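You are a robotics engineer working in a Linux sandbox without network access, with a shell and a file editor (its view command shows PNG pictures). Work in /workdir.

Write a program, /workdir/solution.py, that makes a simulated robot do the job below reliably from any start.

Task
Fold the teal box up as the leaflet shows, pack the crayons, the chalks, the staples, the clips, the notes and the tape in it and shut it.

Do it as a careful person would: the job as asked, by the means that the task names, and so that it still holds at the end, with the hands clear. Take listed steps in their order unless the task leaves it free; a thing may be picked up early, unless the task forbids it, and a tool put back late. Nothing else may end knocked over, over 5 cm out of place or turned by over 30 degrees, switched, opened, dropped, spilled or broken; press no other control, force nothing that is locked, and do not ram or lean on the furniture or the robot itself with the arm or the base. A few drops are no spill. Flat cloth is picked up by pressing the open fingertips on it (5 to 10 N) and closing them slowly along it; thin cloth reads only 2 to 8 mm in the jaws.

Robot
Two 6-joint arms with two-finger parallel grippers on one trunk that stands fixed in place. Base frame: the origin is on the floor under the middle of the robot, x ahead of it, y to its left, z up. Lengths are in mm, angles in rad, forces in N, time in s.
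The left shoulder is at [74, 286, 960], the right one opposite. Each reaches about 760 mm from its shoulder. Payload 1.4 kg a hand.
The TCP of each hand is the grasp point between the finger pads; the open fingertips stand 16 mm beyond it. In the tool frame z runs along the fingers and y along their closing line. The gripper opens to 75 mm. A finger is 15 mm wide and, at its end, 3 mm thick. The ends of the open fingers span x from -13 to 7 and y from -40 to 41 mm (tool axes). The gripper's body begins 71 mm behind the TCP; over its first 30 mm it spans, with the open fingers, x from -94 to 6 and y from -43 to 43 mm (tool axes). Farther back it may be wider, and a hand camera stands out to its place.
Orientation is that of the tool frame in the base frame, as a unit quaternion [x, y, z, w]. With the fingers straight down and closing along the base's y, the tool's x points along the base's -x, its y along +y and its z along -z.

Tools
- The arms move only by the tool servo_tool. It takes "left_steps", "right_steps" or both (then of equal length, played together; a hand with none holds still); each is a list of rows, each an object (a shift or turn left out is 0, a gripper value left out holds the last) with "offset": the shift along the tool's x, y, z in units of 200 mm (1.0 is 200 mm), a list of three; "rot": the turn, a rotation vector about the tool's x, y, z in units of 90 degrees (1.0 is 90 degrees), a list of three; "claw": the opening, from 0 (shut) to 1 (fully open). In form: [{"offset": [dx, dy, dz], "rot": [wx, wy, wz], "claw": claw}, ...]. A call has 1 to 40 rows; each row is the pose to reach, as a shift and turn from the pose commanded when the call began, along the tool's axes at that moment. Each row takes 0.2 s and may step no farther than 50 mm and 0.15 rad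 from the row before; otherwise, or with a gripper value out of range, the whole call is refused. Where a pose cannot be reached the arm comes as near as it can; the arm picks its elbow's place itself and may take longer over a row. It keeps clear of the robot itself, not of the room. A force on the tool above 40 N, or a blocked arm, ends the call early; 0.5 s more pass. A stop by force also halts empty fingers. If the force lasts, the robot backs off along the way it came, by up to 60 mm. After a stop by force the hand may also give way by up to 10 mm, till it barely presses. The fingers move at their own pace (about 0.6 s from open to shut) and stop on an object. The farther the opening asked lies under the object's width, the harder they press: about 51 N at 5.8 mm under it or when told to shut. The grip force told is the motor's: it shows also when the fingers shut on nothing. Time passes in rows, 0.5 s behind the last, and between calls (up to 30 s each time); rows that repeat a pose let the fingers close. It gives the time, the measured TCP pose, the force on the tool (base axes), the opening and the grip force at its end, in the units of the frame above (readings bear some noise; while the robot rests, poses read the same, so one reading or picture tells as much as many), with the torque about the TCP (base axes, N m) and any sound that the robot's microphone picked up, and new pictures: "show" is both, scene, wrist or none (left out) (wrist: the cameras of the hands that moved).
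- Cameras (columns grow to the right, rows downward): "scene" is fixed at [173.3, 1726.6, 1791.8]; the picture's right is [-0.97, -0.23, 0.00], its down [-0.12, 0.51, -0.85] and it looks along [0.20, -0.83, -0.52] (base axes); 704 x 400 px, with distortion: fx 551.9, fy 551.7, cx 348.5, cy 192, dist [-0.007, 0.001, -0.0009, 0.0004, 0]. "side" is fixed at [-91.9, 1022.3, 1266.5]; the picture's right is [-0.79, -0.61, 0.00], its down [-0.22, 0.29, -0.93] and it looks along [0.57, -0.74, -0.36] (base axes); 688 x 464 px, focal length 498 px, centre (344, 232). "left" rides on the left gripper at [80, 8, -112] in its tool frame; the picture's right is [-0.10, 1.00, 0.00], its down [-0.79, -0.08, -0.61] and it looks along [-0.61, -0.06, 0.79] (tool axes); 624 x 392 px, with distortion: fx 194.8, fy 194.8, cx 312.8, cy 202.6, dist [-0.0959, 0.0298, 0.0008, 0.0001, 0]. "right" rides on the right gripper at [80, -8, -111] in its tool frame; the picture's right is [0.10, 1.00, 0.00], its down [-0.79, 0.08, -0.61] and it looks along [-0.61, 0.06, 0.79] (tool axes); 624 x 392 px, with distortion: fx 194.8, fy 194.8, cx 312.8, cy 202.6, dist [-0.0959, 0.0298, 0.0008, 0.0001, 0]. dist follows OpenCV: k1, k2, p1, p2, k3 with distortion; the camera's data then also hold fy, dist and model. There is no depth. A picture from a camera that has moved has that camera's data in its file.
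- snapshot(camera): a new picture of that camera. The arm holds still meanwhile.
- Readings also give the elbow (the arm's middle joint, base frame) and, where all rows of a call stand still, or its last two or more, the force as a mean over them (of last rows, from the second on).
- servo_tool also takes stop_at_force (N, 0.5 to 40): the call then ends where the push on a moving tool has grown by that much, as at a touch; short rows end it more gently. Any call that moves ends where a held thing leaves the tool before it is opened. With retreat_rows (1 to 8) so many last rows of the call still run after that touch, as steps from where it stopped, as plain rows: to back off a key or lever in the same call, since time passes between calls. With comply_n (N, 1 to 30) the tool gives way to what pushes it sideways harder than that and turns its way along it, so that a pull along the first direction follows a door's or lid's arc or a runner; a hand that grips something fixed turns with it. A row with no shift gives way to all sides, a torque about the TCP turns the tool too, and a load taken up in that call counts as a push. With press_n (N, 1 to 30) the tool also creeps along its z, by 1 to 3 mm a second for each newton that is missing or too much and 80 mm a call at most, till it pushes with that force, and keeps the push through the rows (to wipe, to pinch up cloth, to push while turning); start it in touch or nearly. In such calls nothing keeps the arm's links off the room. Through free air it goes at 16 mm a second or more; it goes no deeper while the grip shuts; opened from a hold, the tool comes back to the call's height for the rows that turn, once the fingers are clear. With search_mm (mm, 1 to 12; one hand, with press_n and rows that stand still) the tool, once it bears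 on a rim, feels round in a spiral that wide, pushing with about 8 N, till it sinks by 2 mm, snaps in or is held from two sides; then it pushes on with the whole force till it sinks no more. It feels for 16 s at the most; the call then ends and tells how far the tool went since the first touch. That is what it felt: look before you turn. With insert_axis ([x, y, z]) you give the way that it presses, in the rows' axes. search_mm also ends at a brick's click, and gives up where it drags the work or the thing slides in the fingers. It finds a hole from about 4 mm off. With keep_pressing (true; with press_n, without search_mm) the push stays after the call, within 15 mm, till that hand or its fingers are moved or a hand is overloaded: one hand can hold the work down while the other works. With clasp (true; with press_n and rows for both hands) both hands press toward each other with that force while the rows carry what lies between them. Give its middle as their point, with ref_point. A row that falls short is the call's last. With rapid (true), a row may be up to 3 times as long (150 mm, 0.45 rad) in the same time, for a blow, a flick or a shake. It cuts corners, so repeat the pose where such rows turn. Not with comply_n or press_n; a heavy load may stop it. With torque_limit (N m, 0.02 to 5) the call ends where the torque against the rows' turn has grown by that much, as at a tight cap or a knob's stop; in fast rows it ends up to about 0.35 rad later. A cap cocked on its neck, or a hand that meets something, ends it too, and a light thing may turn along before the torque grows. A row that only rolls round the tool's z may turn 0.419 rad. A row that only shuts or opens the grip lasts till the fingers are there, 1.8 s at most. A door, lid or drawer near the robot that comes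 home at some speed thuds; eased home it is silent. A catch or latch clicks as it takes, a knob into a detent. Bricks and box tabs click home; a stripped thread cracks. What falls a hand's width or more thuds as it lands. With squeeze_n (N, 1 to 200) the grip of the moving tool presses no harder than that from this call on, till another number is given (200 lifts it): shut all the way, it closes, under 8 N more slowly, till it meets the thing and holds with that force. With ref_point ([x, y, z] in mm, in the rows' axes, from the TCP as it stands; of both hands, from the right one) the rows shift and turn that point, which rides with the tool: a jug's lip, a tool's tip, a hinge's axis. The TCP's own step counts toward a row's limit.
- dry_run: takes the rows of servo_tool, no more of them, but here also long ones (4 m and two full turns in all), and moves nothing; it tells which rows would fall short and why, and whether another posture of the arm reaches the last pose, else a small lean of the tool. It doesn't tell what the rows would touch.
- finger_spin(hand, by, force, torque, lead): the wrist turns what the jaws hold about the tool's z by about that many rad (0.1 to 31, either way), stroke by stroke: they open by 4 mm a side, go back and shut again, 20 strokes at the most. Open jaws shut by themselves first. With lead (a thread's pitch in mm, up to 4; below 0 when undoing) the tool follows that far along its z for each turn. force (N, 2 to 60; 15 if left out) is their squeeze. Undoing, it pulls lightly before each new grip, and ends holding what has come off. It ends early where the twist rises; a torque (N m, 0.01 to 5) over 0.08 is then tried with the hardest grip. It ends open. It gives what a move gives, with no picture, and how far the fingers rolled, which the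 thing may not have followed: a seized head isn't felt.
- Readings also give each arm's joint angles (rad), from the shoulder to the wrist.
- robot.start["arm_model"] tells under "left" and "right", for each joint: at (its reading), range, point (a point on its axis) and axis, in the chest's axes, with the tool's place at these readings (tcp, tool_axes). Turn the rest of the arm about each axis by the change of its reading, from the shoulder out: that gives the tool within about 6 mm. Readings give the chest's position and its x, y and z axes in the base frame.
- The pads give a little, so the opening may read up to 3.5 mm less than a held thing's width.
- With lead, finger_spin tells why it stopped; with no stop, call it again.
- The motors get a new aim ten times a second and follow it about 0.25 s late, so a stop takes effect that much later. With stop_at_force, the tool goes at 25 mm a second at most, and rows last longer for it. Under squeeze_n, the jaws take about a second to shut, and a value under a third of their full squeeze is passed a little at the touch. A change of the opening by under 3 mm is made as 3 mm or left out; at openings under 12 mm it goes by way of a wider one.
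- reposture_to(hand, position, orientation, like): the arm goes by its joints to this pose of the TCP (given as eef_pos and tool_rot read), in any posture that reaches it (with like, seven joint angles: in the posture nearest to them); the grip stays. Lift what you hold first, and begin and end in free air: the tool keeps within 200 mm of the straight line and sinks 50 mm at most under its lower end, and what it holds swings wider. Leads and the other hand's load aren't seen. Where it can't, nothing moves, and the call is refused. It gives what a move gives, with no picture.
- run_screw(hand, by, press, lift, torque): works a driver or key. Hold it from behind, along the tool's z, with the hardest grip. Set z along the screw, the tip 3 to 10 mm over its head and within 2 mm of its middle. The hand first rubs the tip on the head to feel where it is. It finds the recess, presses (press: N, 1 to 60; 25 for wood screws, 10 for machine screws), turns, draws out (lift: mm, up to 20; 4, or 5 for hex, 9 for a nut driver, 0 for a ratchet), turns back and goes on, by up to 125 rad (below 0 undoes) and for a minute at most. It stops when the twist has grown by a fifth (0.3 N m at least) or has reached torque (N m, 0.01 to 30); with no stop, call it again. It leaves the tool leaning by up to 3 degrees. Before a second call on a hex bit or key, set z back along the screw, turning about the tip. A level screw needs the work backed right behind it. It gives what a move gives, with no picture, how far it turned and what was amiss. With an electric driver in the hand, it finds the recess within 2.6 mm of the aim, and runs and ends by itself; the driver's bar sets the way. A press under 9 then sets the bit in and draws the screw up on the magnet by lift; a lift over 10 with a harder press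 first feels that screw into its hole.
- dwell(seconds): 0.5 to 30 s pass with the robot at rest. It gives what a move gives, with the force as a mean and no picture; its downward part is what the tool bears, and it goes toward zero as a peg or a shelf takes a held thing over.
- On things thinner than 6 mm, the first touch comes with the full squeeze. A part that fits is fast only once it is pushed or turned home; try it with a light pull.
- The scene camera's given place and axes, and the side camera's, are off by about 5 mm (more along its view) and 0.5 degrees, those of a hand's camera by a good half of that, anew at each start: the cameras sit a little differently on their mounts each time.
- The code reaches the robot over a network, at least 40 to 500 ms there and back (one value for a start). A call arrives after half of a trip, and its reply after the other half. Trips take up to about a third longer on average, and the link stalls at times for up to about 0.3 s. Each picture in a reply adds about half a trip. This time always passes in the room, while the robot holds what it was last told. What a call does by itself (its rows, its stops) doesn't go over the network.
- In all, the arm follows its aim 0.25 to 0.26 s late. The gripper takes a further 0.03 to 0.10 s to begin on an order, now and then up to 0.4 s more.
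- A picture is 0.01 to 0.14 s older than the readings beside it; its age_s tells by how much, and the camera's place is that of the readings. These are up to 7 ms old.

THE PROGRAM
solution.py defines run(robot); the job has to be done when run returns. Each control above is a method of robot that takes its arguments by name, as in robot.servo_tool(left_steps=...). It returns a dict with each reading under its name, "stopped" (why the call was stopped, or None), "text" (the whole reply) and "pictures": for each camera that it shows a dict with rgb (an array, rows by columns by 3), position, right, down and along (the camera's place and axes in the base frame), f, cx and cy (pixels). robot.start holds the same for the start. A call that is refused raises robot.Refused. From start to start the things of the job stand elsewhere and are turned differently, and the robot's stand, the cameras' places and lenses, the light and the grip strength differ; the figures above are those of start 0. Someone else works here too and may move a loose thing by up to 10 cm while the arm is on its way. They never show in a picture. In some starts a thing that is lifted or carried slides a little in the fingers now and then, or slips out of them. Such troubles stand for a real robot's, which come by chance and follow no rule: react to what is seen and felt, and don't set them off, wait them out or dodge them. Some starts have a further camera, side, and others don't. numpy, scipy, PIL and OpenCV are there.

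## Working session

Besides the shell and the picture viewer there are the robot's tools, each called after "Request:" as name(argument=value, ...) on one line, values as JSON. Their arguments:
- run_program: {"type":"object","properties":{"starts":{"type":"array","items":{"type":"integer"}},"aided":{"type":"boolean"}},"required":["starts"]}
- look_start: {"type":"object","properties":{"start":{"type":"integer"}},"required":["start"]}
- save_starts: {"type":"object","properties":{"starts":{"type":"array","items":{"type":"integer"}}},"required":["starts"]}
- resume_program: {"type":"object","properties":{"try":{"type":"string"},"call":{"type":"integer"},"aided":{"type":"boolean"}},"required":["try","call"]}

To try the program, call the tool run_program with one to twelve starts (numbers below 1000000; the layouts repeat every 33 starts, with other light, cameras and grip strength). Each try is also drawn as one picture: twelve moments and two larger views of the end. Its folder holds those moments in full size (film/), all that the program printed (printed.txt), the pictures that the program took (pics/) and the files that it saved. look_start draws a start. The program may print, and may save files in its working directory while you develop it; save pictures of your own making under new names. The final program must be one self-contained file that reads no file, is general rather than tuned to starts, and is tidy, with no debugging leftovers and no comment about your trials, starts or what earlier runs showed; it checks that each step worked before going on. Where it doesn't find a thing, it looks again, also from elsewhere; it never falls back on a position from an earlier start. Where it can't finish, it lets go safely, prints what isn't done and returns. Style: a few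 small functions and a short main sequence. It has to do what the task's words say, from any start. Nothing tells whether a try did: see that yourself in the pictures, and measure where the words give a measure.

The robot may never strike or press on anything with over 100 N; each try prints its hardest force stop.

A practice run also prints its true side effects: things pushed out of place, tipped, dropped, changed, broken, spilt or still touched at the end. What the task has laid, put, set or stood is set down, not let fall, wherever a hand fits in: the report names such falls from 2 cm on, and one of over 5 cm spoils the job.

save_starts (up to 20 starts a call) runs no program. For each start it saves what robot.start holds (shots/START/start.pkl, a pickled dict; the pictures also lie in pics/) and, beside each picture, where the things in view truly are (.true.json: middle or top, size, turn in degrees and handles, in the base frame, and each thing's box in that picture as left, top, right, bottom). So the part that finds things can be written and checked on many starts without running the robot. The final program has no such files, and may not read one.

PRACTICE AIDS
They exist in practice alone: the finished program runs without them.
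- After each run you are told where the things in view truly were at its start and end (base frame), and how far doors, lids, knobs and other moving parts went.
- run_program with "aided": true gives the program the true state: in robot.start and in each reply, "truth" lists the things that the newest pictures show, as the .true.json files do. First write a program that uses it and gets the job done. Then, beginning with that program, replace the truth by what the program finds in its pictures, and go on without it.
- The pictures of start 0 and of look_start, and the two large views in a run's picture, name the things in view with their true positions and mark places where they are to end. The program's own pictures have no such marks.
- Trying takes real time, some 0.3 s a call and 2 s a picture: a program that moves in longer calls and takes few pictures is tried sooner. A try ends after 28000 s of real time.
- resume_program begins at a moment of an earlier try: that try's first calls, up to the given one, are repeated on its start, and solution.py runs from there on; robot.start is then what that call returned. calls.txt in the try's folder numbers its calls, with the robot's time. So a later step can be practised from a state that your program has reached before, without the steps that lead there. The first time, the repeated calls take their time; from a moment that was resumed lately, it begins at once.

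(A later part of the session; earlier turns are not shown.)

```bash
cd /workdir && cat src/d_arm.py src/e_look.py
```

```text
# ---------------------------------------------------------------- the arms

JOINTS = [0, 1, 3, 4, 5, 6]
STIFFNESS = np.array([80, 80, 80, 10, 10, 10]) * 1e3         # N mm per rad
STICTION = np.array([4.5, 13, 10, 9, 7.5, 7.5]) / 1e3        # rad by which a joint trails its command
PLATFORM_FRONT, PLATFORM_LEVELS = 140, (845, 905)             # what the arms stand on
FINGER_END, JAWS = 16.0, 75.0
FINGER_OUTLINE = np.array([(-27.1, 0, -28), (-6.8, 0, -2), (5.2, 0, 0), (5.2, 3.1, 0), (5, 5.6, -14), (5, 8.7, -30)])
FINGER = np.array([(x, y, z) for xs, ys, z in (((-7, 5), (0, 3), 0), ((-70, 6), (0, 20), -76)) for x in xs for y in ys])
BODY = np.array(list(itertools.product((-94, 8), (-45, 45), (-74, -150))))
CAMERA = np.array(list(itertools.product((55, 105), (-30, 30), (-111, -151))))
HAND_BALLS = np.array([(-44, 0, -185), (-10, 0, -115), (-60, 0, -115), (80, 0, -130), (-30, 0, -70), (-12, 0, -35), (0, 0, -8)])
RADII = np.array([60, 60, 60, 52, 52, 52, 38, 42, 22, 9])
CUBE = np.array(list(itertools.product((-1, 1), repeat=3)))

Aim = collections.namedtuple('Aim', 'pose gap push', defaults=(None, None, (0, 0, 0)))


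def hand_parts(gap):
    """The corners of the fingers, the gripper's body and the camera, in the frame of the fingertips."""
    return [(FINGER + Y * gap / 2) * [1, side, 1] for side in (1, -1)] + [BODY, CAMERA]


def pointing(point, yaw, pitch=0, roll=0):
    """The fingertips at a point, pointing down and by pitch toward yaw."""
    return pose(Rotation.from_euler('ZYZ', [yaw, 180 - pitch, roll], degrees=True).as_matrix(), point)


class Arm:
    """One arm: its kinematics, what was learnt of its errors and what it was last told.  Poses are the fingertips'."""

    def __init__(self, start, name):
        model = start['arm_model'][name]
        chest = np.round(start['chest position'], -1)
        self.name = name
        self.axes = unit(np.array(model['axis'])[JOINTS])
        self.pivots = np.array(model['point'])[JOINTS] + chest
        self.rest = np.array(model['at'])[JOINTS]
        self.low, self.high = np.array(model['range'])[JOINTS].T
        tool = Rotation.from_matrix(np.array(model['tool_axes']).T).as_matrix()
        self.home = pose(tool, model['tcp'] + chest) @ shift(0, 0, FINGER_END)
        self.shoulder = np.r_[self.pivots[0, :2], self.pivots[1, 2]]
        self.offsets = np.zeros(6)
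        self.gap = JAWS
        self.note(start)
        self.restart(start)
        self.mount = inv(self.command @ shift(0, 0, FINGER_END)) @ View(start['pictures'][name]).pose

    def note(self, reply):
        self.read = np.array(reply[self.name + '_joint angles'])[JOINTS]
        self.opening = reply[self.name + '_opening']
        self.force = np.array(reply[self.name + '_wrist_force'])

    def restart(self, reply):
        """Go on from the measured pose, as the robot does after a stop."""
        self.command = pose(Rotation.from_quat(reply[self.name + '_tool_rot']).as_matrix(), reply[self.name + '_eef_pos'])
        self.joints, self.lead, self.push = self.read, np.zeros(6), np.zeros(3)
        self.goal = self.tip()

    def forward(self, joints):
        """The nominal pose at these joints, and how its point moves with each."""
        frame, axes, pivots = np.eye(4), [], []
        for axis, pivot, angle in zip(self.axes, self.pivots, np.degrees(joints - self.rest)):
            axes.append(frame[:3, :3] @ axis)
            pivots.append(apply(frame, pivot))
            frame = frame @ turn(axis, angle, pivot)
        frame = frame @ self.home
        return frame, np.cross(axes, frame[:3, 3] - pivots)

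    def tip(self, joints=None):
        return self.forward((self.read if joints is None else joints) + self.offsets)[0]

    def solve(self, poses):
        """The joints for each of the poses, and how much room each leaves to the arm's limits (rad)."""
        sign, upper, fore, bend = np.sign(self.axes[0, 2]), 264.0, 252.2, 0.2402
        across, along = poses[..., :3, 0], poses[..., :3, 2]
        wrist = poses[..., :3, 3] - 44 * across - (166.4 + FINGER_END) * along - self.shoulder
        out = unit(wrist * [1, 1, 0])
        slope = np.arctan2((along * out).sum(-1), along[..., 2]) % (2 * np.pi)
        normal = out * np.cos(slope)[..., None] - Z * np.sin(slope)[..., None]
        radius = norm(wrist[..., :2], axis=-1) - 20 - 74 * np.sin(slope)
        height = wrist[..., 2] - 74 * np.cos(slope)
        stretch = (radius ** 2 + height ** 2 - upper ** 2 - fore ** 2) / (2 * upper * fore)
        elbow = np.arccos(np.clip(stretch, -1, 1))
        lift = np.arctan2(radius, height) - np.arctan2(fore * np.sin(elbow), upper + fore * np.cos(elbow))
        roll = np.arctan2((across * np.cross(along, normal)).sum(-1), (across * normal).sum(-1))
        joints = np.stack([sign * np.arctan2(out[..., 1], out[..., 0]), lift, elbow + bend, slope - lift - elbow - bend,
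                           np.arccos(sign * (along * np.cross(Z, out)).sum(-1)), sign * roll], -1) - self.offsets
        room = np.minimum(joints - self.low, self.high - joints).min(-1)
        return joints, np.minimum(room, 2 * (0.98 - stretch))

    def room(self, poses):
        """The room that each pose leaves to the arm's limits and to the robot's own trunk."""
        nearest = spots_at(poses, np.vstack([BODY, CAMERA, [-90, 0, -250]]))[..., 0].min(-1)
        return np.minimum(self.solve(poses)[1], (np.minimum(nearest + 100, poses[..., 0, 3]) - 260) / 100)

    def balls(self, poses):
        """The middles of the balls that stand for the forearm and the hand, in each of the poses."""
        swing, lift, elbow = np.moveaxis(self.solve(poses)[0][..., :3, None], -2, 0)
        out = np.cos(swing) * X + np.sin(swing) * Y * np.sign(self.axes[0, 2])
        start = self.shoulder + out * (20 + 264 * np.sin(lift)) + Z * 264 * np.cos(lift)
        along = out * np.sin(lift + elbow - 0.24) + Z * np.cos(lift + elbow - 0.24)
        return np.concatenate([start[..., None, :] + along[..., None, :] * [[0], [125], [250]], spots_at(poses, HAND_BALLS)], -2)

    def nearest(self, target):
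        """The joints for a pose, the hand leaning and rolling just as much as it takes to get there."""
        leans = np.radians(np.r_[0:70:0.25, 0:-50:-0.25])
        poses = np.repeat(target[None], len(leans), 0)
        side = unit(np.cross(target[:3, 3] - self.shoulder, Z))
        poses[:, :3, :3] = Rotation.from_rotvec(np.outer(leans, side)).as_matrix() @ target[:3, :3]
        for _ in range(2):
            roll = self.solve(poses)[0][:, 5]
            excess = (roll - np.clip(roll, self.low[5] + 0.04, self.high[5] - 0.04)) * np.sign(self.axes[0, 2])
            poses[:, :3, :3] = poses[:, :3, :3] @ Rotation.from_rotvec(np.outer(-excess, Z)).as_matrix()
        joints, room = self.solve(poses)
        return np.clip(joints[np.argmin(abs(leans) + 1e3 * np.maximum(0.02 - room, 0))], self.low, self.high)

    def line(self, aims, step):
        """Rows of joints, gap and push that go straight from aim to aim, by step mm at a time."""
        rows = []
        for target, gap, push in aims:
            target, push = self.goal if target is None else target, np.array(push, float)
            self.gap = self.gap if gap is None else gap
            distance, angle = apart(self.goal, target)
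            count = int(np.ceil(max(distance / step, angle / min(7, 0.6 * step), norm(push - self.push) / 3, 1)))
            rows += [(self.nearest(blend(self.goal, target, part)), self.gap, self.push + (push - self.push) * part)
                     for part in np.arange(1, count + 1) / count]
            self.goal, self.push = target, push
        return rows

    def swing(self, target, gap=None):
        """Rows that go to a pose joint by joint, never lower than at either end."""
        ends = np.array([self.nearest(self.goal), self.nearest(target)])
        self.goal, self.push, self.gap = self.tip(ends[1]), np.zeros(3), self.gap if gap is None else gap
        heights = [self.tip(joints)[2, 3] for joints in ends]
        count = int(np.ceil(max(apart(self.tip(ends[0]), self.goal)[0] / 35, np.ptp(ends, axis=0).max() / 0.11, 1)))
        rows = []
        for part in np.arange(1, count + 1) / count:
            joints = ends[0] + (ends[1] - ends[0]) * part
            sag = heights[0] + (heights[1] - heights[0]) * part - self.tip(joints)[2, 3]
            rows.append((self.nearest(shift(0, 0, sag) @ self.tip(joints)) if sag > 1 else joints, self.gap, self.push))
        return rows

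    def give(self, joints, push):
        """How far the soft joints give under a push, short of where the robot would take the arm for blocked."""
        slopes = self.forward(joints)[1]
        bend = slopes @ push / STIFFNESS
        return bend * min(1, 110 / max(norm(bend @ slopes), 1))

    def order(self, joints, push):
        """The pose to command so that the soft joints come to these angles and press with this force."""
        self.lead = np.clip(self.lead + 3 * (joints - self.joints), -STICTION, STICTION)
        self.joints = joints
        asked = joints + self.lead + self.give(joints, push)
        return self.forward(np.clip(asked, self.low + 0.006, self.high - 0.006))[0] @ shift(0, 0, -FINGER_END)

    def strained(self, aim):
        """Where the fingertips are with this aim, and where they are told to go so as to push."""
        joints = self.nearest(aim.pose)
        return self.tip(joints), self.tip(joints + self.give(joints, aim.push))

    def view(self, picture):
        """The hand camera's picture, placed by the corrected kinematics and with the robot itself masked."""
        view = View(picture)
        view.pose = self.tip() @ self.mount
        for corners in hand_parts(self.opening)[:3]:
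            view.hide(view.project(apply(inv(self.mount), corners)))
        pixels = np.argwhere(view.clear[::8, ::8])[:, ::-1] * 8
        for height in (level for level in PLATFORM_LEVELS if level < view.pose[2, 3]):
            for x, y in pixels[view.on_plane(pixels, height)[:, 0] < PLATFORM_FRONT]:
                view.clear[max(y - 6, 0):y + 7, max(x - 6, 0):x + 7] = 0
        return view

    def fit_mount(self, views):
        """Correct the camera's place on the hand by where the open fingers show in these pictures."""
        dark = -np.mean([view.rgb.max(2) for view in views], 0)
        corners = FINGER_OUTLINE + Y * self.opening / 2
        pieces = [(a + (b - a) * part, unit(b - a)) for a, b in zip(corners, corners[1:])
                  for part in (np.linspace(0.15, 0.85, 6) if norm(b - a) > 5 else [0.5])]
        points, along = (np.vstack([part, part * [1, -1, 1]]) for part in map(np.array, zip(*pieces)))
        points, along, change = apply(inv(self.mount), points), along @ self.mount[:3, :3], np.zeros(3)
        outward = np.cross(unit(points), along) * np.repeat([-1, 1], len(pieces))[:, None]
        for reach in (12, 8, 4, 2):
            pixels, normals = views[0].outline(points - change, along, outward)
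            edges, fall = find_edges(dark, pixels, normals, reach)
            change = settle(lambda x: ((views[0].project(points - x) - edges) * normals).sum(1)[fall > 6],
                            change, np.full(3, 4.0), reach / 8)[0]
        self.mount = self.mount @ shift(*change)


class Rig:
    """Both arms, moved through the robot's calls."""

    def __init__(self, robot):
        self.robot = robot
        self.left, self.right = self.arms = [Arm(robot.start, name) for name in ('left', 'right')]

    def other(self, arm):
        return self.right if arm is self.left else self.left

    def play(self, tracks, **options):
        """Play each arm's rows together; gives the number of clicks heard."""
        count = max(map(len, tracks.values()))
        orders, last = [], {arm: arm.command for arm in tracks}
        for index in range(count):
            rows = {arm: rows[min(index, len(rows) - 1)] for arm, rows in tracks.items()}
            ahead = {arm: arm.order(joints, push) for arm, (joints, _, push) in rows.items()}
            pieces = 1 + int(max(max(np.divide(apart(last[arm], ahead[arm]), (48, 8.2))) for arm in tracks))
            orders += [{arm: (blend(last[arm], ahead[arm], (k + 1) / pieces), rows[arm][1]) for arm in tracks}
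                       for k in range(pieces)]
            last = ahead
        clicks = 0
        for index in range(0, len(orders), 40):
            batch, steps = orders[index:index + 40], {}
            for arm in tracks:
                moves = [(inv(arm.command) @ order[arm][0], order[arm][1]) for order in batch]
                steps[arm.name + '_steps'] = [
                    {'offset': list(move[:3, 3] / 200), 'rot': list(rotvec(move[:3, :3]) / (np.pi / 2)),
                     'claw': float(np.clip(gap / JAWS, 0, 1))} for move, gap in moves]
                arm.command = batch[-1][arm][0]
            reply = self.robot.servo_tool(**steps, **options)
            clicks += reply['text'].count('click')
            stopped = 'now the measured one' in reply['text']
            for arm in self.arms:
                arm.note(reply)
                if stopped:
                    arm.restart(reply)
            if stopped or 'out of reach' in reply['text']:
                raise Stopped
        return clicks

    def anchor(self, arm):
        """Tell the arm its whole pose anew: after a stop it is not known exactly what it aims at."""
        arm.note(self.robot.reposture_to(
            hand=arm.name, position=list(arm.command[:3, 3]), like=list(np.insert(arm.read, 2, 0)),
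            orientation=list(Rotation.from_matrix(arm.command[:3, :3]).as_quat())))

    def move(self, arm, aims, step=25, **options):
        return self.play({arm: arm.line(aims, step)}, **options)

    def picture(self, arm):
        """What a hand's camera sees once the arm has come to rest."""
        reply = self.robot.dwell(seconds=0.5)
        arm.note(reply)
        view, other = arm.view(self.robot.snapshot(camera=arm.name)['pictures'][arm.name]), self.other(arm)
        other.note(reply)
        parts = [apply(other.tip(), corners) for corners in hand_parts(other.opening)]
        parts += [middle + radius * 0.9 * CUBE for middle, radius in zip(other.balls(other.tip()), RADII[:5])]
        for corners in (apply(inv(view.pose), corners) for corners in parts):
            if corners[:, 2].min() > 10:
                view.hide(view.project(corners))
        return view
# ---------------------------------------------------------------- looking at the box

class Job(Rig):
    """The rig with what is known of the box and its surroundings."""

    def __init__(self, robot):
        super().__init__(robot)
        self.frame = on_table(400, 200, -90)
        self.angles = dict.fromkeys(NAMES, 0.0)
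        self.things = {}
        self.edge, self.clearing, self.airspace = None, None, None

    def local(self, arm):
        """An arm's fingertips in the box frame."""
        return inv(self.frame) @ arm.tip()

    def panel(self, name, changes={}):
        """A panel's pose in the box frame, with some angles changed."""
        return panel_frames({**self.angles, **changes})[NAMES.index(name)]

    def rim(self, changes={}):
        return carried(panel_frames({**self.angles, **changes})[RIM_PANEL], RIM_POINT)

    def raised(self, but=(), changes={}):
        """Points on the rims of the panels that stand off the table, in the box frame."""
        wanted = (self.rim(changes)[:, 2] > 8) & ~np.isin(RIM_PANEL, [NAMES.index(name) for name in but])
        return np.vstack([self.rim(changes)[wanted][::2], -Z * 1e3])

    def travel(self, arm, target, gap=None):
        """Go to a pose, by way of a height at which the hand clears the box unless it is near."""
        top = 0 if max(apart(arm.goal, target)) < 20 else TABLE + max(self.rim()[:, 2].max(), 40) + 35
        start, end = (shift(0, 0, max(top - spot[2, 3], 0)) @ spot for spot in (arm.goal, target))
        self.play({arm: arm.line([Aim(start)], 35) + arm.swing(end, gap) + arm.line([Aim(target)], 35)})

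    def aims(self, poses, gap=None, down=0):
        return [Aim(self.frame @ local, gap, -down * Z) for local in poses]

    def from_shoulder(self, arm, point, pitch=0, roll=0):
        """The pose in the box frame at a point of it, leaning away from the arm's shoulder."""
        return pointing(point, heading(point - apply(inv(self.frame), arm.shoulder)), pitch, roll)


def measure(job, arm, view, spans={}, tilt=1.0):
    """Update the box's pose and angles from a view, seeking some anew within their spans; tells whether it showed."""
    pivot, place = job.local(arm)[:3, 3], place_of(job.frame)
    for patch in (patch for name in THINGS for patch in patches(view, name)):
        view.hide(patch, 4)
    for attempt in range(2):
        angles = {**job.angles, **{name: np.clip(job.angles[name], *span) for name, span in spans.items()}}
        if attempt:
            around = itertools.product(range(-120, 121, 30), range(-120, 121, 30), range(-36, 37, 12))
            place = search_box([view], angles, place + np.array(list(around)))[0]
        frame = fit_box(view, on_table(*place), angles, {}, (24, 16, 8, 4), pivot, tilt, spans)[0]
        for name, span in spans.items():
            angles[name] = scan(view, frame, angles, name, span)
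        loose = {name: 4 if name in spans else 2 for name in NAMES if name in spans or 4 < abs(angles[name]) != 90}
        frame, angles, spread, share = fit_box(view, on_table(*place_of(frame)), angles, loose, (8, 6, 4, 2), pivot, tilt)
        wrong, seen = Coverage(view, frame).mismatch(angles)
        if share - 4 * wrong / seen > 0.55 and spread[3:6].max() < 4:
            panels, _, pixels, normals = visible_rim(view, inv(view.pose) @ frame @ panel_frames(angles))
            found = panels[teal_edges(view, pixels, normals, 2)[1]]
            shown = all((found == NAMES.index(name)).sum() >= 7 for name in spans)
            job.frame, job.angles = frame, angles if shown else job.angles
            return shown
    return False


def overview(job, arm, spans={}):
    """Look at the box, or at the panels in question, from one place after another till they show."""
    chosen = np.isin(RIM_PANEL, [NAMES.index(name) for name in spans or ['floor']])
    middle = job.rim()[chosen].mean(0) * [0.8, 0.8, 1]
    for height, pitch, roll in ((130, 10, 0), (110, 10, 70), (110, 10, -70), (230, 20, 0), (230, 25, 50), (230, 25, -50)):
        job.travel(arm, job.frame @ job.from_shoulder(arm, middle + Z * height, pitch, roll), JAWS)
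        if measure(job, arm, job.picture(arm), spans):
            return
    raise Failed('the box was lost from sight')


def look(job, arm, spans={}):
    """Measure the box from where the hand is, or else from above; tells by how much it was off there."""
    here, before = arm.goal[:3, 3], job.frame
    if not measure(job, arm, job.picture(arm), spans):
        overview(job, arm, spans)
    return norm(apply(job.frame @ inv(before), here) - here)


def hover(job, arm, local, gap, height=60):
    """Bring the hand over a pose in the box frame, measuring the box from there till it stays put."""
    for _ in range(4):
        job.travel(arm, job.frame @ shift(0, 0, height) @ local, gap)
        if look(job, arm) < 12:
            return job.travel(arm, job.frame @ shift(0, 0, height) @ local, gap)
    raise Failed('the box does not lie still')


def park(job, arm):
    side = np.sign(arm.shoulder[1])
    spot = pointing(arm.shoulder + [210, 90 * side, -20], 20 * side)
    if apart(arm.goal, spot)[0] > 20:
        job.travel(arm, spot)


def recover(job):
    """After a stop: let go, raise the hands that are near the box, and tell each arm its pose anew."""
    for arm in job.arms:
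        rise = max(TABLE + 150 - arm.goal[2, 3], 0)
        for aims in ([Aim(None, min(arm.opening + 25, JAWS))] * 3, [Aim(shift(0, 0, rise) @ arm.goal)]) if rise else ():
            with contextlib.suppress(Stopped):
                job.move(arm, aims, squeeze_n=200)
    for arm in job.arms:
        job.anchor(arm)


def find_blank(job):
    """Find the flat blank in the first pictures, or else in new ones from above the table."""
    pictures = job.robot.start['pictures']
    views = [arm.view(pictures[arm.name]) for arm in job.arms]
    views += [View(picture) for name, picture in pictures.items() if name not in ('left', 'right')]
    places = list(itertools.product(range(250, 650, 50), range(-400, 500, 50), range(0, 360, 20)))
    for yaw in (-25, 0, -50, None):
        place, cover = search_box(views, job.angles, places)
        if cover > 0.4:
            job.frame = on_table(*place)
            return
        if yaw is not None:
            job.travel(job.left, pointing(job.left.shoulder + apply(turn(Z, yaw), [330, 0, 40]), yaw, 25))
            views = [job.picture(job.left)]
    raise Failed('the box was not found')


def calibrate(job):
    """Learn both cameras' mounts and both arms' joint offsets from pictures of the flat blank."""
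    seen = []
    for arm, side in zip(job.arms, (1, -1)):
        views = []
        for back, height, pitch, roll in ((0, 170, 15, 0), (20, 110, 10, 60), (0, 100, 40, 10), (60, 120, 10, -60)):
            point = np.maximum(job.frame[:3, 3], [400, -np.inf, 0]) + Z * height
            point = apply(inv(job.frame), point + back * unit((arm.shoulder - point) * [1, 1, 0]))
            job.travel(arm, job.frame @ job.from_shoulder(arm, point, pitch, roll * side), JAWS)
            views.append(job.picture(arm))
            if measure(job, arm, views[-1], tilt=4):
                seen.append((arm, arm.read, inv(job.frame) @ views[-1].pose, place_of(job.frame)))
                job.frame = on_table(*place_of(job.frame))
        arm.fit_mount(views)
        park(job, arm)
    if any(sum(sight[0] is arm for sight in seen) < 2 for arm in job.arms):
        return False

    def misses(x):
        job.left.offsets, job.right.offsets = x[:6] / 20, x[6:12] / 20
        pairs = [(arm.tip(read), on_table(*x[12:]) @ camera @ inv(arm.mount)) for arm, read, camera, _ in seen]
        return np.concatenate([x[:12]] + [np.r_[(a - b)[:3, 3], 200 * rotvec(a[:3, :3] @ b[:3, :3].T)] for a, b in pairs])

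    best = least_squares(misses, np.r_[np.zeros(12), seen[0][3]], loss='soft_l1', f_scale=2).x
    job.frame, worst = on_table(*best[12:]), abs(misses(best)[12:]).max()
    for arm in job.arms:
        arm.goal = arm.tip(arm.joints)
    return worst < 6
```

```bash
cd /workdir && cat src/e_map.py src/f_plan.py src/g_fold.py
```

```text
# ---------------------------------------------------------------- the table

MAP_CORNER, MAP_CELL, MAP_SHAPE = np.array([0, -600]), 4, (250, 350)
MAP_POINTS = np.dstack([*np.indices(MAP_SHAPE) * MAP_CELL + MAP_CORNER[:, None, None], np.full(MAP_SHAPE, TABLE)])


def survey(job):
    """Pictures of the whole table, from high above it."""
    views = []
    for arm, looks in ((job.left, ((40, 25), (0, 0), (-15, 30))), (job.right, ((30, 0), (10, 30), (-20, 20)))):
        for yaw, pitch in looks:
            job.travel(arm, pointing(arm.shoulder + apply(turn(Z, yaw), [260 + 3 * pitch, 0, 40]), yaw, pitch), JAWS)
            views.append(job.picture(arm))
        park(job, arm)
    return views


def bare(view):
    """Where a picture shows something like the bare table: grey, bright and smooth."""
    shade = cv2.GaussianBlur(np.log(view.value + 0.1), (0, 0), 1.2)
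    return (view.colour < 0.1) & (view.value > 0.6) & (np.hypot(*np.gradient(shade)) < 0.017)


def poll(views, masks):
    """For each spot of the table, the views' votes for and against its lying in their masks; near ones weigh most."""
    votes = np.zeros(MAP_SHAPE)
    for view, mask in zip(views, masks):
        points = apply(inv(view.pose), MAP_POINTS)
        weight = (unit(points)[..., 2] > 0.45) / norm(points, axis=-1) ** 2
        votes += weight * sample(np.where(mask, 1.0, -1.0) * view.clear, view.project(points), 0)
    return votes


def distances(mask):
    """How far each spot of the table is from those in a mask."""
    return cv2.distanceTransform(np.uint8(~mask), cv2.DIST_L2, 5) * MAP_CELL


def map_table(job, views):
    """Find the table's front edge, and how far each spot is from all that stands round the box and from the leaflet."""
    votes = poll(views, map(bare, views))
    off_card = distances(owners(apply(inv(job.frame), MAP_POINTS).reshape(-1, 3)).reshape(MAP_SHAPE) < 255)
    share = ((votes > 0) & (off_card > 14)).sum(1) / np.maximum(((votes != 0) & (off_card > 14)).sum(1), 20)
    job.edge = MAP_POINTS[np.argmax(np.convolve(share > 0.5, np.ones(10), 'valid') == 10), 0, 0] - MAP_CELL
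    free = (votes > 0) | (off_card <= 14) | (MAP_POINTS[..., 0] < job.edge + 28)
    free = distances(distances(~free) > 28) <= 28
    free = distances(distances(free) > 10) > 10
    parts = cv2.connectedComponents(np.uint8(free), connectivity=4)[1]
    drawings = distances((poll(views, [view.teal for view in views]) > 0) & (off_card > 35) & (MAP_POINTS[..., 0] > job.edge))
    job.clearing, job.airspace = distances(parts != parts[0, 0]), distances((parts != parts[0, 0]) & (drawings < 160))


def on_map(image, points):
    return map_coordinates(image, np.moveaxis(points[..., :2] - MAP_CORNER, -1, 0) / MAP_CELL, order=1, mode='nearest')


def intrusion(job, poses):
    """By how much the hand comes too near to the leaflet, which leans back, in each of these poses."""
    balls = spots_at(poses, HAND_BALLS[[0, 2, 3, 4]])
    return np.maximum([105, 65, 50, 55] - on_map(job.airspace, balls - 0.45 * X * (balls[..., 2:] - TABLE)), 0).max(-1)
# ---------------------------------------------------------------- choosing how to work, and where

# Ways to do a step: for each, its data, the hand's poses in the box frame and a penalty.  The footing must lie on
# the table.  Where the step takes two hands, the other one presses the box down at one of the held points.
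Ways = collections.namedtuple('Ways', 'options poses penalties footing held', defaults=(None,))

HOLD = 14
LEANS = np.array([turn(X, tilt) @ turn(Y, -pitch) @ turn(Z, roll)
                  for tilt in (0, -20, 20) for roll in (0, -45, 45) for pitch in (10, 25, 40)])


def clearance(poses, gap, points):
    """How far the hand stays from these points, and its body from the table, in each pose in the box frame."""
    parts = hand_parts(gap)
    room = spots_at(poses, np.vstack([parts[0][4:], parts[1][4:], *parts[2:]]))[..., 2].min(-1)
    local = (points - poses[..., None, :3, 3]) @ poses[..., :3, :3]
    for part in parts:
        faces = np.unique(ConvexHull(part).equations.round(3), axis=0)
        room = np.minimum(room, (local @ faces[:, :3].T + faces[:, 3]).max(-1).min(-1))
    return room


def strain(room):
    return 40 * np.maximum(0.3 - room, 0) + 1e3 * np.maximum(0.08 - room, 0)


def arms_apart(first, second):
    """The room between two arms, for each set of balls of the first with each of the second."""
    count = first.shape[-2]
    a, b = (np.float32(balls).reshape(*balls.shape[:-3], -1, 3) for balls in (first, second))
    squares = (a * a).sum(-1)[..., None] + (b * b).sum(-1)[..., None, :] - 2 * a @ np.swapaxes(b, -1, -2)
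    between = np.sqrt(abs(squares)).reshape(*first.shape[:-1], -1, count) - np.float32(RADII[:count])
    return (between.min(-1) - RADII[:count, None]).min(-2)


def holds(arm, frames, points, leans):
    """Poses in which an arm could press on these points of the box, for each of the frames."""
    spots = spots_at(frames, points)
    out = unit((spots - arm.shoulder) * [1, 1, 0])
    poses = np.tile(np.eye(4), (*spots.shape[:2], 1, 1))
    poses[..., :3, :] = np.stack([-out, np.cross(Z, out), 0 * out - Z, spots], -1)
    return (poses[:, :, None] @ leans).reshape(len(frames), -1, 4, 4)


def costs(job, ways, frames):
    """The cost of each way for each arm, with the box in each of these frames."""
    poses = frames[:, None, None] @ ways.poses
    overhang = np.maximum(job.edge - spots_at(frames, ways.footing)[..., 0].min(1), 0)
    table = np.stack([strain(arm.room(poses).min(2)) for arm in job.arms], 1) + ways.penalties
    table += 5 * overhang[:, None, None] + 3 * intrusion(job, poses).max(2)[:, None]
    for index, holder in enumerate(job.arms[::-1] if ways.held is not None else []):
        hopeful = table[:, index].min(1) <= max(table[:, index].min(), 150)
        spots = frames[hopeful, None] @ ways.held if ways.held.ndim == 3 else holds(holder, frames[hopeful], ways.held, LEANS[:3])
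        mine, theirs = holder.balls(spots)[..., :7, :], job.arms[index].balls(poses[hopeful])[..., :7, :]
        between = np.minimum(arms_apart(mine, theirs[:, :, 0]), arms_apart(mine, theirs[:, :, -1]))
        own = strain(holder.room(spots)) + 30 * (1 + spots[..., 2, 2]) + 3 * intrusion(job, spots)
        table[hopeful, index] += (own[..., None] + np.maximum(45 - between, 0)).min(1)
        table[~hopeful, index] += 300
    return table


def choose(job, ways):
    """The best arm and way where the box lies; the other arm is parked."""
    table = costs(job, ways, job.frame[None])[0]
    arm, way = np.unravel_index(table.argmin(), table.shape)
    park(job, job.arms[1 - arm])
    trace(job, job.arms[arm], f'choose {table.min():.0f}')
    return job.arms[arm], ways.options[way]


def best_hold(job, worker, aims, wanted, obstacles):
    """Of these poses for the other hand, the one that keeps best away from the obstacles and from the worker."""
    arm = job.other(worker)
    wanted = wanted[np.argsort(-arm.room(wanted))[:max((arm.room(wanted) > 0).sum(), 10)]]
    both = np.array([arm.strained(Aim(spot, 0, -HOLD * Z)) for spot in wanted])
    theirs = worker.balls(np.array([worker.strained(aim) for aim in aims]))
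    hands = np.min([arms_apart(arm.balls(poses), theirs[:, kind]).min(1)
                    for poses, kind in ((both[:, 0], 0), (both[:, 1], 1), (shift(0, 0, 70) @ both[:, 0], 0))], 0)
    walls = clearance(inv(job.frame) @ both[:, 0], 0, obstacles)
    room = np.minimum(arm.solve(both)[1].min(1), 0.2)
    walls = np.minimum(walls, 12) - intrusion(job, both[:, 0])
    best = (np.minimum(hands, 45) + 4 * walls + 60 * room - 20 * both[:, 0, 2, 2]).argmax()
    spot = inv(job.frame) @ both[best, 0]
    trace(job, arm, f'choose hold {spot[:3, 3]} {spot[:3, 2].round(2)} hands {hands[best]:.0f} walls {walls[best]:.0f} room {room[best]:.2f}')
    return spot


def press(job, arm, spot, gap=None, force=HOLD):
    """Come down on a spot of the box and bear on it."""
    job.move(arm, job.aims([shift(0, 0, 12) @ spot], gap), squeeze_n=200)
    job.move(arm, job.aims([spot]) + job.aims([spot], down=force), step=3)


def hold_floor(job, worker, aims, points):
    """Press the floor down at one of the points with the other hand."""
    arm = job.other(worker)
    spot = best_hold(job, worker, [Aim(worker.goal), *aims], holds(arm, job.frame[None], points, LEANS)[0], job.raised())
    job.travel(arm, job.frame @ shift(0, 0, 70) @ spot, 0)
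    press(job, arm, spot)


def lift_off(job, arm):
    job.move(arm, [Aim(), Aim(shift(0, 0, 8) @ arm.goal), Aim(shift(0, 0, 100) @ arm.goal)])
    park(job, arm)


def pinch(point, direction, flip):
    """The jaws across the flat card, their tips at this point of it and pointing this way along it."""
    along = np.r_[cos_sin(direction), 0]
    return pose(np.array([np.cross(flip * Z, along), flip * Z, along]).T, [*point, CARD / 2])


def side_grips(job, rows, depth):
    """Grips from above on the sides that stand up, and their penalties."""
    sides = {name: sign for name, sign in (('left side', -1), ('right side', 1)) if job.angles[name] > 55}
    grips = np.array([job.panel(name) @ pinch((sign * (152 - depth), y), 90 + sign * 90 + pitch, flip)
                      for name, sign in sides.items() for y in rows for pitch in range(-30, 31, 10) for flip in (1, -1)])
    return grips, 3 * np.maximum(8 - clearance(grips, 24, job.raised(sides)), 0)


def grasp(job, arm, grip, gap, force):
    """Close the jaws on a standing panel."""
    hover(job, arm, grip @ shift(0, 0, -45), gap, 25)
    job.move(arm, job.aims([grip @ shift(0, 0, -45), grip]), step=12)
    job.move(arm, job.aims([grip] * 4, 0), squeeze_n=force)
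    if arm.opening < 0.8:
        raise Stopped


def release(job, arm, gap):
    back = arm.goal @ shift(0, 0, -45)
    job.move(arm, [Aim()] * 2 + [Aim(None, gap)] * 3 + [Aim(back), Aim(shift(0, 0, 45) @ back)], squeeze_n=200)


def crowding(job, frames):
    """By how much the box comes too near to other things, or to the robot, in each of these frames."""
    rim = spots_at(frames, job.rim()[::6])
    return np.maximum(12 - np.minimum(on_map(job.clearing, rim), rim[..., 0] - 100).min(-1), 0)


def plan_carry(job, place):
    """An arm, a grip and a clear route by which the box slides to a place, if there are any."""
    start, parts = place_of(job.frame), np.linspace(0, 1, 13)
    change = np.r_[place[:2] - start[:2], wrap(place[2] - start[2])]
    grips, penalties = side_grips(job, (-30, 0, 30), 28)
    for bow in ((0, 0), (-50, 0), (0, 50), (-50, 50), (-100, 0), (0, -50)):
        route = np.array([on_table(*start + change * part + np.r_[bow, 0] * np.sin(np.pi * part)) for part in parts])
        rooms = np.array([arm.room(route[:, None] @ grips).min(0) for arm in job.arms])
        rooms -= intrusion(job, route[:, None] @ grips).max(0) / 50
        arm, grip = np.unravel_index((strain(rooms) + penalties + 30 * grips[:, 2, 2]).argmin(), rooms.shape)
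        if rooms[arm, grip] > 0.02 and crowding(job, route).max() <= crowding(job, job.frame) + 1:
            return job.arms[arm], grips[grip], route


def carry(job, arm, grip, route):
    """Take the box by a side and slide it along a route."""
    park(job, job.other(arm))
    grasp(job, arm, grip, 30, 30)
    job.move(arm, [Aim(shift(0, 0, 4) @ frame @ grip) for frame in route] + [Aim(route[-1] @ grip)], step=15)
    job.frame = route[-1]
    release(job, arm, 30)
    look(job, arm)


def arrange(job, steps, limit=30, urgent=1):
    """Unless the urgent first of these steps go well where the box lies, slide it to where all of them go best."""
    here = max(costs(job, ways, job.frame[None]).min() for ways in steps[:urgent])
    if here <= limit or max(job.angles['left side'], job.angles['right side']) < 55:
        return
    places = np.array(list(itertools.product(job.edge + np.arange(50, 320, 25), range(-60, 500, 35), range(-180, 180, 15))))
    frames = np.array([on_table(*place) for place in places])
    clear = (crowding(job, frames) == 0) & (spots_at(frames, [job.rim().mean(0)])[:, 0, 0] > job.edge + 70)
    places, frames = places[clear], frames[clear]
    each = np.array([np.concatenate([costs(job, ways, frames[index:index + 200]).min((1, 2))
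                                     for index in range(0, len(frames), 200)]) for ways in steps])
    change = places - place_of(job.frame)
    worst = each[:urgent].max(0)
    total = worst + np.minimum(each, 2 * limit).sum(0) + norm(change[:, :2], axis=1) / 40 + abs(wrap(change[:, 2])) / 15
    for index in np.argsort(total)[:150]:
        plan = worst[index] < here - 10 and plan_carry(job, places[index])
        if plan:
            trace(job, plan[0], f'arrange {here:.0f} -> {places[index]} {each[:, index].round()}')
            return carry(job, *plan)


def work_on(job, name, span, wanted, step, tries=6):
    """Repeat a step till a panel rests at the wanted angle or beyond, looking after each time."""
    for _ in range(tries):
        try:
            step()
        except Stopped:
            recover(job)
        arm = min(job.arms, key=lambda arm: norm(job.local(arm)[:3, 3]))
        look(job, arm, {name: span})
        mark(job)
        if job.angles[name] >= wanted:
            return
    raise Failed(f'the {name} would not fold')
# ---------------------------------------------------------------- creasing a flap with one hand

LEAN, NIP = 50, 9


class Crease:
    """A way for the jaws to stand across a hinge: one finger on the flat card, the other beyond the flap's edge."""

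    def __init__(self, name, along, flip, pitch):
        _, self.outward, distance, outline = PANELS[name]
        self.length = max(np.dot(outline, self.outward[:2])) - distance
        self.force = 2.1 * np.ptp(np.dot(outline, np.cross(Z, self.outward)[:2])) / self.length
        self.hinge = self.outward * distance + abs(np.cross(Z, self.outward)) * along
        self.name, self.flip, self.pitch = name, flip, pitch

    def pose(self, inside, lean, gap, height=0):
        """The inner fingertip this far inside the hinge, the hand leaning inward over it."""
        cos, sin = cos_sin(lean)
        span, across = self.outward * cos + Z * sin, self.flip * np.cross(self.outward, Z)
        along = self.outward * sin - Z * cos
        axes = np.array([across, np.cross(along, across), along]).T @ turn(Y, -self.pitch)[:3, :3]
        corner = axes[:, 0] * (5 if self.pitch > 0 else -7 if self.pitch < 0 else 0)
        return pose(axes, self.hinge - self.outward * inside + Z * (CARD + height) + span * gap / 2 - corner)

    def stance(self, inside, angle, depth):
        """The lean and the gap at which the outer finger holds the flap at this angle, its edge that far up the pad."""
        cos, sin = cos_sin(angle)
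        edge = np.array([inside + self.length * cos, self.length * sin - CARD / 2])
        face = edge - 9 * np.array([cos, sin]) + CARD / 2 * np.array([sin, -cos])
        lean = heading(edge) - np.degrees(np.arcsin(min(depth / norm(edge), 1)))
        lean = np.clip(min(max(lean, angle - 90), heading(face)), -3, LEAN)
        crossing = (inside * sin + CARD) / np.sin(np.radians(angle - lean)) if angle > 90 + lean else 0
        return lean, max(edge @ cos_sin(lean), crossing)


def crease_ways(job, name):
    middle = 200 if 'wing' in name else 0
    options = [Crease(name, middle + along, flip, pitch)
               for along in (-16, 16) for flip in (1, -1) for pitch in range(-15, 36, 5)]
    poses = np.array([[way.pose(20, lean, 50) for lean in (-3, LEAN)] for way in options])
    free = clearance(poses, 50, job.raised([name, *(other for other in NAMES if PANELS[other][0] == name)])).min(1)
    footing = [way.hinge + way.outward * reach for way in (options[0], options[-1]) for reach in (15, -60)]
    return Ways(options, poses, [abs(way.pitch) for way in options] + 10 * np.maximum(10 - free, 0), footing)


def stand(job, arm, way, inside, lean, gap, press):
    """Set the inner finger down on the card and press."""
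    hover(job, arm, way.pose(inside, lean, gap), gap, 45)
    job.move(arm, job.aims([way.pose(inside, lean, gap, 10)]))
    job.move(arm, job.aims([way.pose(inside, lean, gap)]) + job.aims([way.pose(inside, lean, gap)], down=press), step=4)


def let_go(job, arm, way, inside, held, free):
    """Let the flap spring back, going from one lean and gap to another about the inner finger, and lift the hand off."""
    stances = np.linspace(held, free, 6)[1:]
    job.move(arm, [Aim(job.frame @ way.pose(inside, lean, gap), gap, -6 * Z) for lean, gap in stances])
    job.move(arm, job.aims([way.pose(inside, *free, height) for height in (0, 6, 70)]))


def pry(job, arm, way, press=26):
    """Break a flat flap's crease: nip its cut edge against the finger on the card and rock the hand inward."""
    gap = way.length + NIP + 5.5
    stand(job, arm, way, NIP, -4, gap, press)
    job.move(arm, job.aims([way.pose(NIP, -4, gap - 5)] * 6, 0, press), squeeze_n=22)
    job.move(arm, job.aims([way.pose(NIP, lean, gap - 6) for lean in np.linspace(4, 32, 5)], 0, press))
    job.move(arm, job.aims([way.pose(NIP, LEAN, gap - 7)], 0, press), squeeze_n=2 * way.force)
    trace(job, arm, 'pry')
    let_go(job, arm, way, NIP, (LEAN, gap - 7), (10, JAWS))


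def flatten(job, arm, way, lean, gap, force):
    """With the outer finger on the flap that leans far over, press it down onto the card and let it up again."""
    def aim(angle, lean, force):
        cos, sin = cos_sin(angle)
        tip = (way.length - 7) * np.array([cos, sin]) + CARD / 2 * np.array([sin, -cos - 1]) - gap * np.array(cos_sin(lean))
        return Aim(job.frame @ way.pose(-tip[0], lean, gap, tip[1]), gap, -force * (Z + 0.25 * job.frame[:3, :3] @ way.outward))

    job.move(arm, [aim(132, lean, 22), aim(146, 10, 24), aim(166, 10, force)] + [aim(166, 10, force)] * 5, step=8)
    job.robot.dwell(seconds=12)
    trace(job, arm, 'flat')
    back = [aim(150, 10, 6), aim(125, 5, 2), aim(100, 0, 0), aim(85, 0, 0)]
    job.move(arm, back + [Aim(shift(0, 0, 60) @ back[-1].pose)], step=10)


def fold_over(job, arm, way, end, force=28):
    """Stand one finger on the card and carry the raised flap over with the other, like a pair of compasses."""
    start, press = job.angles[way.name], 24
    depth = 12 if start > 55 else min(way.length * cos_sin(start)[1], 30)
    inside = max(spot for spot in range(10, int(way.length) + 7) if way.stance(spot, start, depth)[1] < JAWS - 7)
    lean, gap = way.stance(inside, start, depth)
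    most = min(end, 132, LEAN + np.degrees(np.arccos(max((4 - inside * cos_sin(LEAN)[0]) / way.length, -1))))
    stand(job, arm, way, inside, lean, JAWS, press)
    stances = [(lean, gap)] * 4 + [way.stance(inside, angle, depth) for angle in np.r_[start:most:6, [most] * 3]]
    job.move(arm, [Aim(job.frame @ way.pose(inside, lean, gap), max(gap - 4, 0), -press * Z)
                   for lean, gap in stances], squeeze_n=2.5 * way.force)
    trace(job, arm, f'fold {inside} {most:.0f} {stances[-1][0]:.0f} {stances[-1][1]:.0f}')
    if end > 140 and start > 55:
        flatten(job, arm, way, stances[-1][0], arm.opening + 3, force)
    else:
        let_go(job, arm, way, inside, stances[-1], (max(lean, 3), JAWS))


def crease(job, name, end, wanted, later=()):
    """Bend a flap of the flat card so far over that it comes to rest at the wanted angle."""
    def step():
        arrange(job, [crease_ways(job, flap) for flap in (name, *later)])
        arm, way = choose(job, crease_ways(job, name))
        if job.angles[name] < 8:
            pry(job, arm, way)
        else:
            fold_over(job, arm, way, end)

    work_on(job, name, (0, 108), wanted, step, 7)
```

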